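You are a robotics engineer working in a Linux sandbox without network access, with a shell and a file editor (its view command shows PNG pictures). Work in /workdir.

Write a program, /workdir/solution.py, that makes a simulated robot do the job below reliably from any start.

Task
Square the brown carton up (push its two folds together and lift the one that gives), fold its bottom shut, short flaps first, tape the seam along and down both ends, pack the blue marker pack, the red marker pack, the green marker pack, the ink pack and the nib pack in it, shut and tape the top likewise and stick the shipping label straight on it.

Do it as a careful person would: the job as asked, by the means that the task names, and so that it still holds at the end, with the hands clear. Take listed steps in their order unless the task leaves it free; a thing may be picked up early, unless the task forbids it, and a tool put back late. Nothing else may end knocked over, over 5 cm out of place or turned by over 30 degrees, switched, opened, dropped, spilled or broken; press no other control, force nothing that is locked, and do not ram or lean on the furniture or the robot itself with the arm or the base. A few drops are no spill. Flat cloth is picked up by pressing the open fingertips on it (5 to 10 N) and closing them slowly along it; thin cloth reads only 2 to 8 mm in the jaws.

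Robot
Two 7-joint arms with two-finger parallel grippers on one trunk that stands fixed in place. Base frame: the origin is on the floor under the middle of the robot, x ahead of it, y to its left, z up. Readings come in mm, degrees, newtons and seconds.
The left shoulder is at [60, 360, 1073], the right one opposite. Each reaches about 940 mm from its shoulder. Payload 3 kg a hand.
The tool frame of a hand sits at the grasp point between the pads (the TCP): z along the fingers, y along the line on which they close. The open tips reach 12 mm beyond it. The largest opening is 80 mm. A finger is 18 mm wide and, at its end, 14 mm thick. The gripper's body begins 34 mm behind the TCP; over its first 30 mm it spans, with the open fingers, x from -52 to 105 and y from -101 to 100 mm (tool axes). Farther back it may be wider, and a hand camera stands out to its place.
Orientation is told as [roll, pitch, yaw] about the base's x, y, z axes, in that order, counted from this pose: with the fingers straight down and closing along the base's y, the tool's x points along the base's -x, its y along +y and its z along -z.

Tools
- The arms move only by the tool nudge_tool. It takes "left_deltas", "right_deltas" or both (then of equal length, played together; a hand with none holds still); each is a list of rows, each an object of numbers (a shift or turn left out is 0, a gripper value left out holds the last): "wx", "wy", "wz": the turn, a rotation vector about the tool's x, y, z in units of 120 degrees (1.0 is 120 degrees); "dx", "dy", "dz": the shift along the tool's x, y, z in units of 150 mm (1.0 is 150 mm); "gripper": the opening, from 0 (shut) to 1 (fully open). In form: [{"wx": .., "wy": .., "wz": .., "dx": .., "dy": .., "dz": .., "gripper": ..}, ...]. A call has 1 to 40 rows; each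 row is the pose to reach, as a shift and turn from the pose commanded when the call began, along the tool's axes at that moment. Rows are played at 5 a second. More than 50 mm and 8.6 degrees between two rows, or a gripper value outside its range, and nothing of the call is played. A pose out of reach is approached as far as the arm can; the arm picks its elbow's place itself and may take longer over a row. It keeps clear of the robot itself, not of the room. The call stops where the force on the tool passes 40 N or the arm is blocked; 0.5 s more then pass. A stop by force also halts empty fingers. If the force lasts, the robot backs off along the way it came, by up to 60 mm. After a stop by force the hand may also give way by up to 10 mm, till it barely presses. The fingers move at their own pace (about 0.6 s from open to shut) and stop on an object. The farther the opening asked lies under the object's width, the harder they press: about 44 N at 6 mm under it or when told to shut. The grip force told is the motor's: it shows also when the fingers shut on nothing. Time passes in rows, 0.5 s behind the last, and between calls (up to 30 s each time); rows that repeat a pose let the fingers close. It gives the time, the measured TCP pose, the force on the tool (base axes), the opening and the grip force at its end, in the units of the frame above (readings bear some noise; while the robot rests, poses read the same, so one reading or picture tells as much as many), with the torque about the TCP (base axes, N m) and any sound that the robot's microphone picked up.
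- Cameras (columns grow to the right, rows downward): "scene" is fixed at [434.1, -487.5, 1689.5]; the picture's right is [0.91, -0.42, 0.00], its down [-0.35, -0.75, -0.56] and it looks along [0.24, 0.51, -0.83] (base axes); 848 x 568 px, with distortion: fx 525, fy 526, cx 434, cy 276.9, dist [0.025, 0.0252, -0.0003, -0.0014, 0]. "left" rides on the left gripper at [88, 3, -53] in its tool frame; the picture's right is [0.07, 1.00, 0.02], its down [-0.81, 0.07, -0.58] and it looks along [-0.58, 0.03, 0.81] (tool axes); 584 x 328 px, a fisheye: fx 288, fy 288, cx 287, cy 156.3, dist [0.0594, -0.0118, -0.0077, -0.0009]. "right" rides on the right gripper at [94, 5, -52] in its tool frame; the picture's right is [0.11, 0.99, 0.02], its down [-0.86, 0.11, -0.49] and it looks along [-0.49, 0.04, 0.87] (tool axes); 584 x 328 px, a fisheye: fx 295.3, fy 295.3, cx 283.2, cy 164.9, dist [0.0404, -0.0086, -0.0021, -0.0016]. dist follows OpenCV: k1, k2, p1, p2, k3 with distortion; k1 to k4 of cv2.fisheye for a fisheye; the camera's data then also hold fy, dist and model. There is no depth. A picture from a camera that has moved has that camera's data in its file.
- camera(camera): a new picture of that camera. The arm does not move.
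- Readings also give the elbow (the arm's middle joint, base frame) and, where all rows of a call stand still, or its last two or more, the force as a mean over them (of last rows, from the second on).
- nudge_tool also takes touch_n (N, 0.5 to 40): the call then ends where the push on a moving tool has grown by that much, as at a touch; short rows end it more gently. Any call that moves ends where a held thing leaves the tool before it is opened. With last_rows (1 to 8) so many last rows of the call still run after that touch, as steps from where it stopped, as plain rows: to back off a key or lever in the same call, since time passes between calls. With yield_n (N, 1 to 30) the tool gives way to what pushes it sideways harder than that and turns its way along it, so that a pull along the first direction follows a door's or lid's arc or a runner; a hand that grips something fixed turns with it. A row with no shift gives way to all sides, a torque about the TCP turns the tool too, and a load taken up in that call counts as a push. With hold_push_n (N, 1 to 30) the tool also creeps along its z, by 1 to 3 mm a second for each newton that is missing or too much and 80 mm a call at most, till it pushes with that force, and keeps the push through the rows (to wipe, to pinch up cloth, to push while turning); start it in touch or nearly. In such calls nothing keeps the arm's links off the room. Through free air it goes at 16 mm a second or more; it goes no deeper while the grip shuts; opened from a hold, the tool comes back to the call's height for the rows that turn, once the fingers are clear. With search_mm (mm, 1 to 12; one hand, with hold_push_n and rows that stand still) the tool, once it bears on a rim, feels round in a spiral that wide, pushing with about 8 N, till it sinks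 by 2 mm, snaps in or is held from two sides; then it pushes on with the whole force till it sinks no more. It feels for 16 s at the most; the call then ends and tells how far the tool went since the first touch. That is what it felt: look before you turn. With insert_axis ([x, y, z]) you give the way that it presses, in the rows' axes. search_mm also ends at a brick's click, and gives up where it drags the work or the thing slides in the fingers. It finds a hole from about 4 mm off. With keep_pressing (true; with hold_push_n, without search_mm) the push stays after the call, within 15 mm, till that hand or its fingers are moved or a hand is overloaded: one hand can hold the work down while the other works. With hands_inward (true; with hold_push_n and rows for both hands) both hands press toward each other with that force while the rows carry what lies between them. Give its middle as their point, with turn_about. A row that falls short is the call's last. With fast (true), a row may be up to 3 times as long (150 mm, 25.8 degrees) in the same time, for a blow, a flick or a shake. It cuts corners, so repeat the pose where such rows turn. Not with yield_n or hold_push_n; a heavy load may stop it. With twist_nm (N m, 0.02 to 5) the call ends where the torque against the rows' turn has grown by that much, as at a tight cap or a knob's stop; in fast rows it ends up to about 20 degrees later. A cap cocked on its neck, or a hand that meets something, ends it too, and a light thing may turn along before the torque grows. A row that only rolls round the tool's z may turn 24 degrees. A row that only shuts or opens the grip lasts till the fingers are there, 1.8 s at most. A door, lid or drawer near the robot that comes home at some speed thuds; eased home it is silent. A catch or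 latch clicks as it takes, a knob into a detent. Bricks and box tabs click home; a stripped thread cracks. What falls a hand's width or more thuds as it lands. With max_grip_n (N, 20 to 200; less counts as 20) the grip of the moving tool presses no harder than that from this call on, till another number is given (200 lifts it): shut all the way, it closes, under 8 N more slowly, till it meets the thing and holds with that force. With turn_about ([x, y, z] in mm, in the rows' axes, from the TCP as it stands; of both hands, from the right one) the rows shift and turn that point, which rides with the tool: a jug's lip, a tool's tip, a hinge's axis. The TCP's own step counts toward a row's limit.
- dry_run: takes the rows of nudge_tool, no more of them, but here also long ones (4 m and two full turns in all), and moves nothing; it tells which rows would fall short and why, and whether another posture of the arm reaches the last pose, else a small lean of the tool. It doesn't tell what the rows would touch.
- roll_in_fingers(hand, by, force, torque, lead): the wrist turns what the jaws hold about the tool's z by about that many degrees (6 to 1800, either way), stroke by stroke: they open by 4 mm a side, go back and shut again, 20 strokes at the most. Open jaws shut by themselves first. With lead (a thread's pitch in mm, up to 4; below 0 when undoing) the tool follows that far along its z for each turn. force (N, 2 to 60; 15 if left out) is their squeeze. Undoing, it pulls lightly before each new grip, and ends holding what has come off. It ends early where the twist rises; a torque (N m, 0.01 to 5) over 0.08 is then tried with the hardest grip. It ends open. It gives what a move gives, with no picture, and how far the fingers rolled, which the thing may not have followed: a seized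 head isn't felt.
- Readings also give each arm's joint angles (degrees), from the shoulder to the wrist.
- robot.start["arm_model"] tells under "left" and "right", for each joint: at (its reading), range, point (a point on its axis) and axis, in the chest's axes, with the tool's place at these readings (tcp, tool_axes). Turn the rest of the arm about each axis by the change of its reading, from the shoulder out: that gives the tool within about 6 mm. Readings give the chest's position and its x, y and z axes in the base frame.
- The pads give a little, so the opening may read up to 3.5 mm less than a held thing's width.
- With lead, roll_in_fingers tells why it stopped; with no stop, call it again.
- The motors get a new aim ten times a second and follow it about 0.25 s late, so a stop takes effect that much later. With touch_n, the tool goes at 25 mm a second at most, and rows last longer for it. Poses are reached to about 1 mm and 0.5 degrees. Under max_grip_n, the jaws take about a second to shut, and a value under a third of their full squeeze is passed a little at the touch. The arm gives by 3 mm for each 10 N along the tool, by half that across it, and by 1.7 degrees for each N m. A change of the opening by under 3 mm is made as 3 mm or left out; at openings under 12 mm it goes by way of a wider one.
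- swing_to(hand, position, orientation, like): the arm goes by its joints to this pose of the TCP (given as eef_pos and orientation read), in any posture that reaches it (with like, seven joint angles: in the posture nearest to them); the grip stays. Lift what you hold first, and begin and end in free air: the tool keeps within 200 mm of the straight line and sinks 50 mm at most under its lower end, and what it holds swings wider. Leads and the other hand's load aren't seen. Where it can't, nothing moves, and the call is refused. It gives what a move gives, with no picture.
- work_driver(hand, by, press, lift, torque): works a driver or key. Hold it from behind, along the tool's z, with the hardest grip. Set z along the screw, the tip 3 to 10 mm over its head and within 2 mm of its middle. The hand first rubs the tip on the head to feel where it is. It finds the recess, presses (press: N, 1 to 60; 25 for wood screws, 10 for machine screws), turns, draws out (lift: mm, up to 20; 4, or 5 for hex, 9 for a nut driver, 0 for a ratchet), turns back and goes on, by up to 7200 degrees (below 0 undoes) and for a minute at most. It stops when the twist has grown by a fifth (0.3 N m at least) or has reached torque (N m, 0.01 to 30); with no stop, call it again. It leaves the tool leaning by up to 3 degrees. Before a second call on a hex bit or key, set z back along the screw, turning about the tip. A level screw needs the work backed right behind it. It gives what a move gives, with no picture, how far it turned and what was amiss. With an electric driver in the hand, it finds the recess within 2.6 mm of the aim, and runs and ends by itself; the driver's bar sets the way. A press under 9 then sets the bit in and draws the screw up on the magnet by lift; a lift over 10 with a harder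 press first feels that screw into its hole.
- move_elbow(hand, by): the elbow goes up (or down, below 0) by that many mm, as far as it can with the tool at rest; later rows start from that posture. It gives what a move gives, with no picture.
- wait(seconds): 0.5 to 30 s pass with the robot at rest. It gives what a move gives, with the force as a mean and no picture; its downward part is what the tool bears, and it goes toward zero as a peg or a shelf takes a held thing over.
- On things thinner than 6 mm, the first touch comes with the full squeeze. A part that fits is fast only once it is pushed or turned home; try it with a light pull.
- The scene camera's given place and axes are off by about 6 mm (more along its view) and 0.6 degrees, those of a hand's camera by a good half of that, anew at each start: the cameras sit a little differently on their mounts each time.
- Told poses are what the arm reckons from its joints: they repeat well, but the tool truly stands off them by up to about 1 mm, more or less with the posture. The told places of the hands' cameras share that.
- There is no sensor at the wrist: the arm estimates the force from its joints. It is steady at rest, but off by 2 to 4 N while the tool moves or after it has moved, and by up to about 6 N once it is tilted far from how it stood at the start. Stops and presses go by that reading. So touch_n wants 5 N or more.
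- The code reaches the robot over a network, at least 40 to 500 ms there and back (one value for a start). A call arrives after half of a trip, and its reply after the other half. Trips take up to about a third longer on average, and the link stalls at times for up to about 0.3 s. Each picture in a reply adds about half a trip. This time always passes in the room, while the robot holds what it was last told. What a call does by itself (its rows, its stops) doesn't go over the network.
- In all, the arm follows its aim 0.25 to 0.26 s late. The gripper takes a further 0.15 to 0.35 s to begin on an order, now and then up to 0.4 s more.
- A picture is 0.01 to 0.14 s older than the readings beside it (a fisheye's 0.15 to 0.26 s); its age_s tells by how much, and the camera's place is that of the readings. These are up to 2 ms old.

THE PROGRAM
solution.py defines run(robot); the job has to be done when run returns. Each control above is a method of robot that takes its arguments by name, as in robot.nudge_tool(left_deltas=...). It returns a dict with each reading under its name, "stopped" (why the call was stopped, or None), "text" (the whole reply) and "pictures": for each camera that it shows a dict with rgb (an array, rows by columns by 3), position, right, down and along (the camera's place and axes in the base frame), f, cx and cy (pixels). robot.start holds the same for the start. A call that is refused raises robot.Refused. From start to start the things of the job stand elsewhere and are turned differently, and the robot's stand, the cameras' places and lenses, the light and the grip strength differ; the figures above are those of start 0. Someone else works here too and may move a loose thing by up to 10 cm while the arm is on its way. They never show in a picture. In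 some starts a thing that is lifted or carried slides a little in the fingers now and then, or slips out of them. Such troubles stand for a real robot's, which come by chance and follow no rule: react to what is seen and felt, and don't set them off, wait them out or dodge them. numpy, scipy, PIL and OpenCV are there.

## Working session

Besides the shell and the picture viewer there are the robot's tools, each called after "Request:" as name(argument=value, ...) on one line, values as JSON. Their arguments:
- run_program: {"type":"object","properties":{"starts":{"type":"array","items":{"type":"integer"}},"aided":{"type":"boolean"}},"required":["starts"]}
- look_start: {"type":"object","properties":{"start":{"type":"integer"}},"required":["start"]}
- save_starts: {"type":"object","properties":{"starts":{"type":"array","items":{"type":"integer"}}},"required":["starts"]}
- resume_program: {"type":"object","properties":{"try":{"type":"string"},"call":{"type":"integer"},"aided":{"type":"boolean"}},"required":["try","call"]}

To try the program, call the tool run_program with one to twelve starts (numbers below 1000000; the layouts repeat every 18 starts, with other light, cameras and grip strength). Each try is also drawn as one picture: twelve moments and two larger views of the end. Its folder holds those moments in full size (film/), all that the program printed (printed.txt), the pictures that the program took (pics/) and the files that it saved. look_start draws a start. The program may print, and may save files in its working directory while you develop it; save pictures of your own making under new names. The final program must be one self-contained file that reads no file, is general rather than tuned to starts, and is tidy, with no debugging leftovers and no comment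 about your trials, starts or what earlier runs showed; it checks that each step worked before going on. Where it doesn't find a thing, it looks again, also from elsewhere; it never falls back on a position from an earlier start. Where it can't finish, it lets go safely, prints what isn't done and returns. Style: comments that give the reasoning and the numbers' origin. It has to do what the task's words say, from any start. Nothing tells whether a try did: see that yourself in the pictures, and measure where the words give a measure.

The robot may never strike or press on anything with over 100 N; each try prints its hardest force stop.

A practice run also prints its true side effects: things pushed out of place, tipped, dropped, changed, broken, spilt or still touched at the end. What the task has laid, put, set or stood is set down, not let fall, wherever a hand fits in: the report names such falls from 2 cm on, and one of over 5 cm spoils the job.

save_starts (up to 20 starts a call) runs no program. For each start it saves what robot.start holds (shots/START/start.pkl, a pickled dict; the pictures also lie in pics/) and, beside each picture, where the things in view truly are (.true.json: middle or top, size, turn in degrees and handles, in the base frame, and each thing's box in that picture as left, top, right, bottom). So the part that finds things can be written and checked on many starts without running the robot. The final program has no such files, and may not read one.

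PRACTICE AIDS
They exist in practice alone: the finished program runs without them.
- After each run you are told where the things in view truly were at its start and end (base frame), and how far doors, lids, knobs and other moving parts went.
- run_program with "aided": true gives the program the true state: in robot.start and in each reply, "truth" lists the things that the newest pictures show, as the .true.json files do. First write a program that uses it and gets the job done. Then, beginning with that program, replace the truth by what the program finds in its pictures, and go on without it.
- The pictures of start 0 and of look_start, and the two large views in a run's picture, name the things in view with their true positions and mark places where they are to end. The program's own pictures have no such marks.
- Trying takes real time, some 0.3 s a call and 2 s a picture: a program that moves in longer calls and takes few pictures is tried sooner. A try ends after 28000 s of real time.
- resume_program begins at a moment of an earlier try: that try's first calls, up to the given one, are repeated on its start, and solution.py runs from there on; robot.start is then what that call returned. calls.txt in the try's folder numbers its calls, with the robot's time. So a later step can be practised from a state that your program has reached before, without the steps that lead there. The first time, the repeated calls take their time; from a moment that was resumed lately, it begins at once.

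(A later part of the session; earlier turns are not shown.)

```bash
cd /workdir; ls; ls dev | head -100; wc -l dev/src/*.py dev/final_run121.py; diff -r dev/src dev/src_121
```

```text
__pycache__
dev
pics
runs
shots
solution.py
start0
tmp
G.sh
L.sh
build.py
chk.py
cmp.py
debug.py
ed.py
exp1.py
exp2.py
exp3.py
exp4.py
exp5.py
f.sh
final_run111.py
final_run117.py
final_run118.py
final_run121.py
g.sh
g1.py
g2.py
g3.py
kin.py
l.sh
lay.py
lib.py
log.sh
mcg.py
mcp.py
mk.sh
mkstate.py
mont.py
n1.py
n2.py
n3.py
n4.py
n5.py
n6.py
n7.py
nv.py
off.py
pics.py
plan.py
q.sh
roller.py
sc.py
see.sh
smoke.py
sol.py
src
src_111
src_117
src_118
src_121
src_before_tidy
t.sh
t1.py
t2.py
t3.py
t4.py
t5.py
t6.py
tc.py
tools.py
tq.py
tv.py
unroll.py
x.py
x1.py
x_drop.py
   108 dev/src/10_geometry.py
    66 dev/src/15_models.py
   176 dev/src/20_arms.py
   240 dev/src/30_vision.py
   177 dev/src/40_poses.py
   968 dev/src/50_job.py
  1716 dev/final_run121.py
  3451 total
diff -r dev/src/40_poses.py dev/src_121/40_poses.py
127,131c127,129
<     """Held at the very end of its handle, 280 mm from the nose, the gun swivels under the palm as that is
<     raised round the nose. Where it has toppled outward, the hand leans at first, for 50 mm more reach."""
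<     lean = 15 * (gun[2, 2] < 0 and abs(yaw(gun)) > 130)
<     return [gun_hold(gun, (150 - 280 * cos(tilt), -17, 29), 280 * sin(tilt), heading) @ ry(lean * (1 - tilt / 70))
<             for tilt in range(0, 71, 10)]
---
>     """Held at the very end of its handle, 280 mm from the nose, the gun swivels under the upright palm
>     as that is raised round the nose."""
>     return [gun_hold(gun, (150 - 280 * cos(tilt), -17, 29), 280 * sin(tilt), heading) for tilt in range(0, 71, 10)]
diff -r dev/src/50_job.py dev/src_121/50_job.py
536,537c536,537
<         Where a fallen gun's handle is not to be had, the hand presses on its roll or its nose instead,
<         or takes one that stands on edge by its nose, a wedge that points 21 degrees aside."""
---
>         Where a fallen gun's handle is not to be had, the hand presses on its roll instead, or takes
>         one that stands on edge by its nose, a wedge that points 21 degrees aside."""
555,556c555
<             spots = at(30, -5), at(105, -34) @ rz(-21)
<             tips, _ = max((way(spot, 39, turn) for spot in spots for turn in (90, -90)), key=room)
---
>             tips, _ = max((way(at(30, -5), 39, turn) for turn in (90, -90)), key=room)
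598c597
<         leaning = drawn_in('right', self.gun_home @ at(40, 52) @ rx(30) @ at(0, 29, place(grip)[2] - self.table) @ DOWN)
---
>         leaning = self.gun_home @ at(40, 52) @ rx(30) @ at(0, 29, place(grip)[2] - self.table) @ DOWN
631,642d629
<     def see_slip(self):
<         """The handle runs back out of the hand's own picture. If its end shows, the gun has slid that far."""
<         handle = apply(self.arms.pose('right') @ inv(GUN_GRIP), sheet(range(-154, -50), (-21, -17, -13), 43))
<         gone = np.flatnonzero(from_above([self.eyes.shoot('right', self.table)], 'red', handle).max(0) < -0.5)
<         if len(gone) > 5:
<             self.gun_slip = gone.max()
<         return self.gun_slip
< 
<     def with_slip(self, pose):
<         """The hand's pose that makes up for how far the gun has slid."""
<         return pose @ inv(GUN_GRIP) @ at(-self.gun_slip) @ GUN_GRIP
< 
645c632
<         way = [self.with_slip(self.box @ roller(*stop)) @ rz(twist) for stop in stops]
---
>         way = [self.box @ roller(*stop) @ at(self.gun_slip) @ rz(twist) for stop in stops]
681,682d667
<         if self.see_slip():  # on the longer lever, the fingers could not press the roller on
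<             raise Setback('the tape gun has slid in the fingers')
709c694
<         now, way = self.arms.aim['right'], gun_rise(self.where['tape gun'])[::-1]
---
>         now, way = self.arms.aim['right'], [pose @ at(self.gun_slip) for pose in gun_rise(self.where['tape gun'])[::-1]]
715,719c700,702
<         clear = at(z=max(0, self.table + self.hinge + 240 + self.gun_slip - place(now)[2])) @ clear
<         aside = at(*-200 * self.box[:3, 1]) @ clear, self.with_slip(self.box @ GUN_ASIDE)
<         self.carry_gun(clear, *aside, self.with_slip(way[0]))
<         self.see_slip()
<         self.arms.move({'right': [self.with_slip(pose) for pose in way]}, step=15, settle=2)
---
>         clear = at(z=max(0, self.table + self.hinge + 240 - place(now)[2])) @ clear
>         self.carry_gun(clear, at(*-200 * self.box[:3, 1]) @ clear, self.box @ GUN_ASIDE, way[0])
>         self.arms.move({'right': way}, step=15, settle=2)
721c704
<         self.arms.move({'right': at(z=100) @ self.arms.aim['right']})
---
>         self.arms.move({'right': at(z=100) @ way[-1]})
```

```bash
cd /workdir; cat dev/src/10_geometry.py dev/src/15_models.py dev/src/20_arms.py
```

```text
"""Squares a flat carton up, shuts and tapes its bottom, packs it, shuts, tapes and labels its top.

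Lengths are in mm, angles in degrees, forces in N. A pose is a 4 x 4 matrix, so that
`box @ at(0, 0, 50) @ DOWN` reads: 50 mm over the box's foot, fingers straight down.

Only shapes and colours are known beforehand. Where each thing is, is found by fitting its outline
to pictures from the hands' cameras; the table's height is seen first and then felt.
"""
import contextlib
import itertools
import re

import cv2
import numpy as np
from scipy.optimize import least_squares, minimize
from scipy.spatial.transform import Rotation


# ------------------------------------------------------------------------------------ geometry

def at(x=0.0, y=0.0, z=0.0):
    pose = np.eye(4)
    pose[:3, 3] = x, y, z
    return pose


def turned(vector):
    pose = np.eye(4)
    pose[:3, :3] = cv2.Rodrigues(np.radians(np.array(vector, float)))[0]
    return pose


def rx(angle):
    return turned((angle, 0, 0))


def ry(angle):
    return turned((0, angle, 0))


def rz(angle):
    return turned((0, 0, angle))


def sin(angle):
    return np.sin(np.radians(angle))


def cos(angle):
    return np.cos(np.radians(angle))


def wrap(angle, period=360):
    return (angle + period / 2) % period - period / 2


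def bearing(vector):
    return np.degrees(np.arctan2(vector[1], vector[0]))


def place(pose):
    return pose[:3, 3]


def yaw(pose):
    return bearing(pose[:, 0])


def turn_of(pose):
    return Rotation.from_matrix(pose[:3, :3]).as_rotvec(degrees=True)


def apply(pose, points):
    return np.asarray(points, float) @ pose[:3, :3].T + pose[:3, 3]


def placed(pose, parts):
    return [apply(pose, part) for part in parts]


def slid(pose, x, y, heading):
    """The pose shifted over the table and turned on the spot."""
    return at(x, y) @ at(*place(pose)) @ rz(heading) @ at(*-place(pose)) @ pose


def blend(a, b, share):
    """The pose that lies this share of the straight way, and of the shortest turn, from a to b."""
    return at(*(place(b) - place(a)) * share) @ a @ turned(turn_of(inv(a) @ b) * share)


def block(xs, ys, zs):
    """All combinations of the given coordinates: with two of each, the corners of a block."""
    return np.array(list(itertools.product(xs, ys, zs)), float)


def drum(x, y, radius, zs):
    return np.array([(x + radius * cos(angle), y + radius * sin(angle), z) for z in zs for angle in range(0, 360, 15)])


inv, norm = np.linalg.inv, np.linalg.norm
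DOWN = ry(180)  # fingers down, closing along y, the hand's camera toward -x
DOWNWARD = np.array([0.0, 0.0, -1.0])
SIDE = {'left': 1, 'right': -1}
OTHER = {'left': 'right', 'right': 'left'}


class Setback(Exception):
    """A step did not go as planned."""


# ------------------------------------------------------------------------- sizes of the things

# The carton, the tape gun and the label are stock items, so their measured sizes are constants.

# The erected carton. Its frame stands on the table under its middle; x runs along the seam.
HALF_L, HALF_W, CARD, FLAP = 112.0, 77.0, 3.5, 74.0  # half length and width to the card's middle
TUBE = 251.0                                          # from flap tips to flap tips
FOLD = 185.0                                          # the flat carton, middle to either fold

# The tape gun as it lies on its side: x toward its nose, z up, origin under its middle. Hub and handle
# are red; GUN gives three blocks round its roll, its nose and its handle.
AXLE = (38.5, 10.5, 29)
HUB, ROLL, ROLLER = drum(*AXLE[:2], 36, (54,)), drum(*AXLE[:2], 52, (4, 53)), drum(141.5, -50.5, 12, (4, 54))
HANDLE = block((-154, -30), (-29, -5), (15, 43))
GUN = [block((-14, 91), (-42, 63), (0, 58)), block((91, 154), (-63, -10), (0, 55)),
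       block((-154, -14), (-29, -5), (0, 43))]
# How its shape lets it rest after a fall: as it should, on its other side, or on its roll with the
# handle on the table or on the feeder. Each: the height of its middle, its pitch and its roll.
GUN_RESTS = [at(z=middle) @ ry(-pitch) @ rx(roll) @ at(z=-29)
             for middle, pitch, roll in ((29, 0, 0), (27, 4, 180), (49, 20.5, -90), (62.5, 0, -90))]
# On its other side, a steel plate lies on top and leaves only this much to be seen.
BESIDE_PLATE = [block((-154, -52), (-29, -5), (15, 43)), ROLL[ROLL[:, 1] > 18 + 0.4 * ROLL[:, 2]]]
GUN_ROOM = block((-190, 20), (-118, 84), (0, 300))  # what the palm sweeps as it takes the gun up

# The label's frame lies in its middle; its end toward -x sticks out of the feeder.
LABEL = block((-57, 57), (-38, 38), (0,))
FEEDER = block((-33, 87), (-60, 60), (-75, 0))

# Each pack's colour and nominal size; the true size, some percent off, is measured.
PACKS = {'blue marker pack': ('blue', (150, 53, 22)), 'red marker pack': ('red', (150, 53, 22)),
         'green marker pack': ('green', (150, 53, 22)), 'ink pack': ('yellow', (76, 43, 41)),
         'nib pack': ('white', (76, 43, 41))}


def brick(length, width, height):
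    return block((-length / 2, length / 2), (-width / 2, width / 2), (0, height))


# The flat carton, its bottom flaps toward -x: the walls, the back flaps on top and the front flaps below.
FLAT = [block((-50.5, 50.5), (-FOLD, FOLD), (2, 8)), block((-TUBE / 2, TUBE / 2), (2.5 - FOLD, 35), (8, 11)),
        block((-TUBE / 2, TUBE / 2), (0, FOLD - 2.5), (CARD,)), block((-122, 122), (0, FOLD - 2.5), (9,))]


def lying_tube(angle):
    """The carton on its front wall, its side walls raised by this angle. Origin under that wall."""
    return np.vstack([block((-TUBE / 2, TUBE / 2), np.array((-113.5, 113.5)) - k * 2 * HALF_W * cos(angle),
                            (k * (2 * HALF_W * sin(angle) + CARD),)) for k in (0, 1)])


def standing_box(hinge, longs, shorts):
    """The standing carton up to the long flaps' hinges, and its upper flaps. Their angles count
    inward from upright and are given for the -y and +y, and for the -x and +x flap."""
    def leaf(half):
        return block((-half, half), (-CARD / 2, CARD / 2), (0, FLAP))

    parts = [brick(2 * HALF_L + CARD, 2 * HALF_W + CARD, hinge - 2)]
    parts += [apply(at(0, s * HALF_W, hinge) @ rx(s * angle), leaf(107.5)) for s, angle in zip((-1, 1), longs)]
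    parts += [apply(at(s * HALF_L, 0, hinge - CARD) @ ry(-s * angle) @ rz(90), leaf(72.5))
              for s, angle in zip((-1, 1), shorts)]
    return parts


# Height of the long flaps' hinges: upside down on its open top flaps, and upright on its shut bottom.
HINGE_BOTTOM, HINGE_TOP = 177.0, 106.0


# ---------------------------------------------------------------------------------------- arms

SHOULDER = {hand: np.array([60, 360 * side, 1073]) for hand, side in SIDE.items()}
ELBOW_UP = [20, 30, 0, 100, 0, 60, -45]  # joint angles; the last is the middle of its range


class Arms:
    """Turns poses in the base frame into the rows of nudge_tool, and keeps the latest readings."""

    def __init__(self, robot):
        self.robot = robot
        self.reply = robot.start
        self.aim = {hand: self.pose(hand) for hand in SIDE}
        self.heard = []
        self.model, self.first = robot.start['arm_model'], dict(self.aim)

    def pose(self, hand):
        roll, pitch, heading = self.reply[hand + '_orientation']
        return at(*self.reply[hand + '_eef_pos']) @ rz(heading) @ ry(pitch) @ rx(roll) @ DOWN

    def gap(self, hand):
        return self.reply[hand + '_finger_gap']

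    def holds(self, hand):
        """The grip force shows on shut empty jaws too, but they read 0 mm, and even a label reads 0.3."""
        return self.reply[hand + '_grip_force'] > 8 and self.gap(hand) > 0.15

    def torque(self, hand):
        return np.array(self.reply[hand + '_torque'], float)

    def lag(self, hand):
        """How far the hand is held off its aim. The arm is a spring, so this tells of contact
        without the drift of the force reading."""
        return place(self.pose(hand)) - place(self.aim[hand])

    def move(self, ways, step=40, turn=8, settle=0, **options):
        """ways: for each hand a stop or a list of stops; a stop is a pose, or (pose, opening).
        Both hands pass their n-th stops together. step and turn are the most a row may take (the
        robot allows 50 and 8.6); settle repeats the last row so often, for the lagging arm to arrive."""
        ways = {hand: way if isinstance(way, list) else [way] for hand, way in ways.items()}
        rows, last = [], {hand: self.aim[hand] for hand in ways}
        for n in range(max(map(len, ways.values()))):
            stops = {hand: way[min(n, len(way) - 1)] for hand, way in ways.items()}
            stops = {hand: s if isinstance(s, tuple) else (s, None) for hand, s in stops.items()}
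            legs = [inv(last[hand]) @ pose for hand, (pose, _) in stops.items()]
            count = 1 + int(max(max(norm(place(leg)) / step, norm(turn_of(leg)) / turn) for leg in legs))
            rows += [{hand: (blend(last[hand], pose, (k + 1) / count), gap) for hand, (pose, gap) in stops.items()}
                     for k in range(count)]
            last = {hand: pose for hand, (pose, _) in stops.items()}
        rows += rows[-1:] * settle
        for first in range(0, len(rows), 40):  # the most rows that a call takes
            self._play(rows[first:first + 40], options)

    def _play(self, rows, options):
        deltas = {hand + '_deltas': [self._delta(hand, *row[hand]) for row in rows] for hand in rows[0]}
        self._note(self.robot.nudge_tool(**deltas, **options), {hand: pose for hand, (pose, _) in rows[-1].items()})

    def tool(self, hand, joints):
        """The hand's pose at these joint angles."""
        model, pose = self.model[hand], at()
        for point, axis, change in zip(model['point'], model['axis'], np.subtract(joints, model['at'])):
            point = np.add(point, self.reply['chest position'])
            pose = pose @ at(*point) @ turned(np.multiply(axis, change)) @ at(*-point)
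        return pose @ self.first[hand]

    def posture(self, hand, pose):
        """Joint angles for this pose, with the elbow up and all joints well off their stops."""
        low, high = np.transpose(self.model[hand]['range'])

        def faults(joints):  # the miss weighs most; the eighth power only counts close to a stop
            miss = inv(pose) @ self.tool(hand, joints)
            return np.r_[place(miss), 4 * turn_of(miss), (joints - ELBOW_UP) * (1, 1, 2, 0.5, 1, 1, 0.3) / 100,
                         2 * ((2 * joints - low - high) / (high - low)) ** 8]

        seeds = [ELBOW_UP[:4] + [twist, 60, roll] for twist, roll in ((0, -150), (0, 60), (80, -45), (-80, -45))]
        postures = [least_squares(faults, seed, ftol=1e-3, max_nfev=40) for seed in seeds]
        return min(postures, key=lambda found: found.cost).x

    def swing(self, hand, pose, joints):
        """Goes by the joints, which a straight move may leave twisted. Tells whether there was a way."""
        angles = Rotation.from_matrix((pose @ DOWN)[:3, :3]).as_euler('xyz', degrees=True)
        try:
            reply = self.robot.swing_to(hand=hand, position=place(pose).tolist(), orientation=angles.tolist(),
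                                        like=joints.tolist())
        except self.robot.Refused:
            return False
        self._note(reply, {hand: pose})
        return True

    def _note(self, reply, goals):
        self.reply, text = reply, reply['text']
        self.heard += re.findall(r'\b(rip|snap)\b', text)  # tape coming off the roll, and being cut
        why = reply['stopped'] or ('out of reach' if 'out of reach' in text else None)
        for hand, pose in goals.items():
            self.aim[hand] = self.pose(hand) if why else pose
        if why:
            raise Setback(f'the arm stopped ({why})')

    def _delta(self, hand, pose, gap):
        leg = inv(self.aim[hand]) @ pose
        delta = dict(zip(('dx', 'dy', 'dz', 'wx', 'wy', 'wz'), np.r_[place(leg) / 150, turn_of(leg) / 120].tolist()))
        if gap is not None:
            delta['gripper'] = float(np.clip(gap / 80, 0, 1))
        return delta

    def grip(self, hand, gap, **options):
        self.move({hand: (self.aim[hand], gap)}, settle=3, **options)
        return self.gap(hand)

    def held_off(self, hand, direction):
        return -self.lag(hand) @ direction

    def press(self, hand, direction, depth, most):
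        """Goes on, by at most `most`, until something holds the hand `depth` off its aim. Arm and card
        together give about 1 mm for each 2 N."""
        gone = 0
        while (missing := depth - self.held_off(hand, direction)) > 0.7:
            if gone > most:
                raise Setback('found nothing to press on')
            self.move({hand: at(*direction * missing) @ self.aim[hand]}, step=1.4, settle=2)
            gone += missing


def spare_reach(hand, pose):
    """How much farther the arm could stretch. By the arm model the wrist lies 207 mm behind the
    TCP and 88 mm to one side, and gets no farther than 719 mm from the shoulder."""
    x, y, z = apply(inv(pose), SHOULDER[hand])
    return 719 - np.hypot(np.hypot(x, y) - 88, z + 207)


def spare_twist(hand, pose):
    """How much nearer the hand could come to pointing level and straight away from its shoulder:
    the fifth joint stops 16 degrees short of that."""
    outward = (apply(pose, (0, 0, -207)) - SHOULDER[hand])[:2]
    return np.degrees(np.arccos(pose[:2, 2] @ outward / norm(outward))) - 16


def drawn_in(hand, pose):
    """A pose in free air, moved level toward the shoulder as far as the arm needs."""
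    while spare_reach(hand, pose) < 15:
        pose = at(*(SHOULDER[hand] - place(pose))[:2] / 200) @ pose
    return pose


def hand_points(pose, gap):
    """Points on the fingers, the palm, the box beside it, the camera and the flange, by the hand's sizes."""
    fingers = [block((-9, 0, 9), (s * gap / 2, s * (gap / 2 + thick)), (z,))
               for s in (1, -1) for z, thick in ((12, 14), (-7, 17), (-22, 26))]
    return apply(pose, np.vstack(fingers + [
        block((-20, 20), range(-100, 101, 20), (-34, -95)), block((-52,), (-16, 16), (-44,)),
        block((75, 110), (-12, 12), (-48, -82)), block((-45, 0, 45), (-45, 0, 45), (-110, -160))]))


def wrist_points(hand, pose):
    """Points under the wrist, which lies toward the shoulder and bulges 130 mm to the side."""
    inward = bearing(apply(inv(pose), SHOULDER[hand]))
    return apply(pose @ rz(inward), block((50, 90, 130, 170), range(-130, 131, 26), (-165,)))


def clearance(points, obstacles):
    """The least distance of the points from the obstacles (pose, corners of a block); below 0 inside."""
    least = np.inf
    for pose, corners in obstacles:
        local = apply(inv(pose), points)
        out = np.maximum(corners.min(0) - local, local - corners.max(0))
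        least = min(least, (norm(np.maximum(out, 0), axis=1) + np.minimum(out.max(1), 0)).min())
    return least


def surface(corners):
    """Points at most 20 mm apart on the edges of a block."""
    low, high = corners.min(0), corners.max(0)
    points = block(*(np.linspace(a, b, 2 + int((b - a) / 20)) for a, b in zip(low, high)))
    return points[((points == low) | (points == high)).sum(1) > 1]
```

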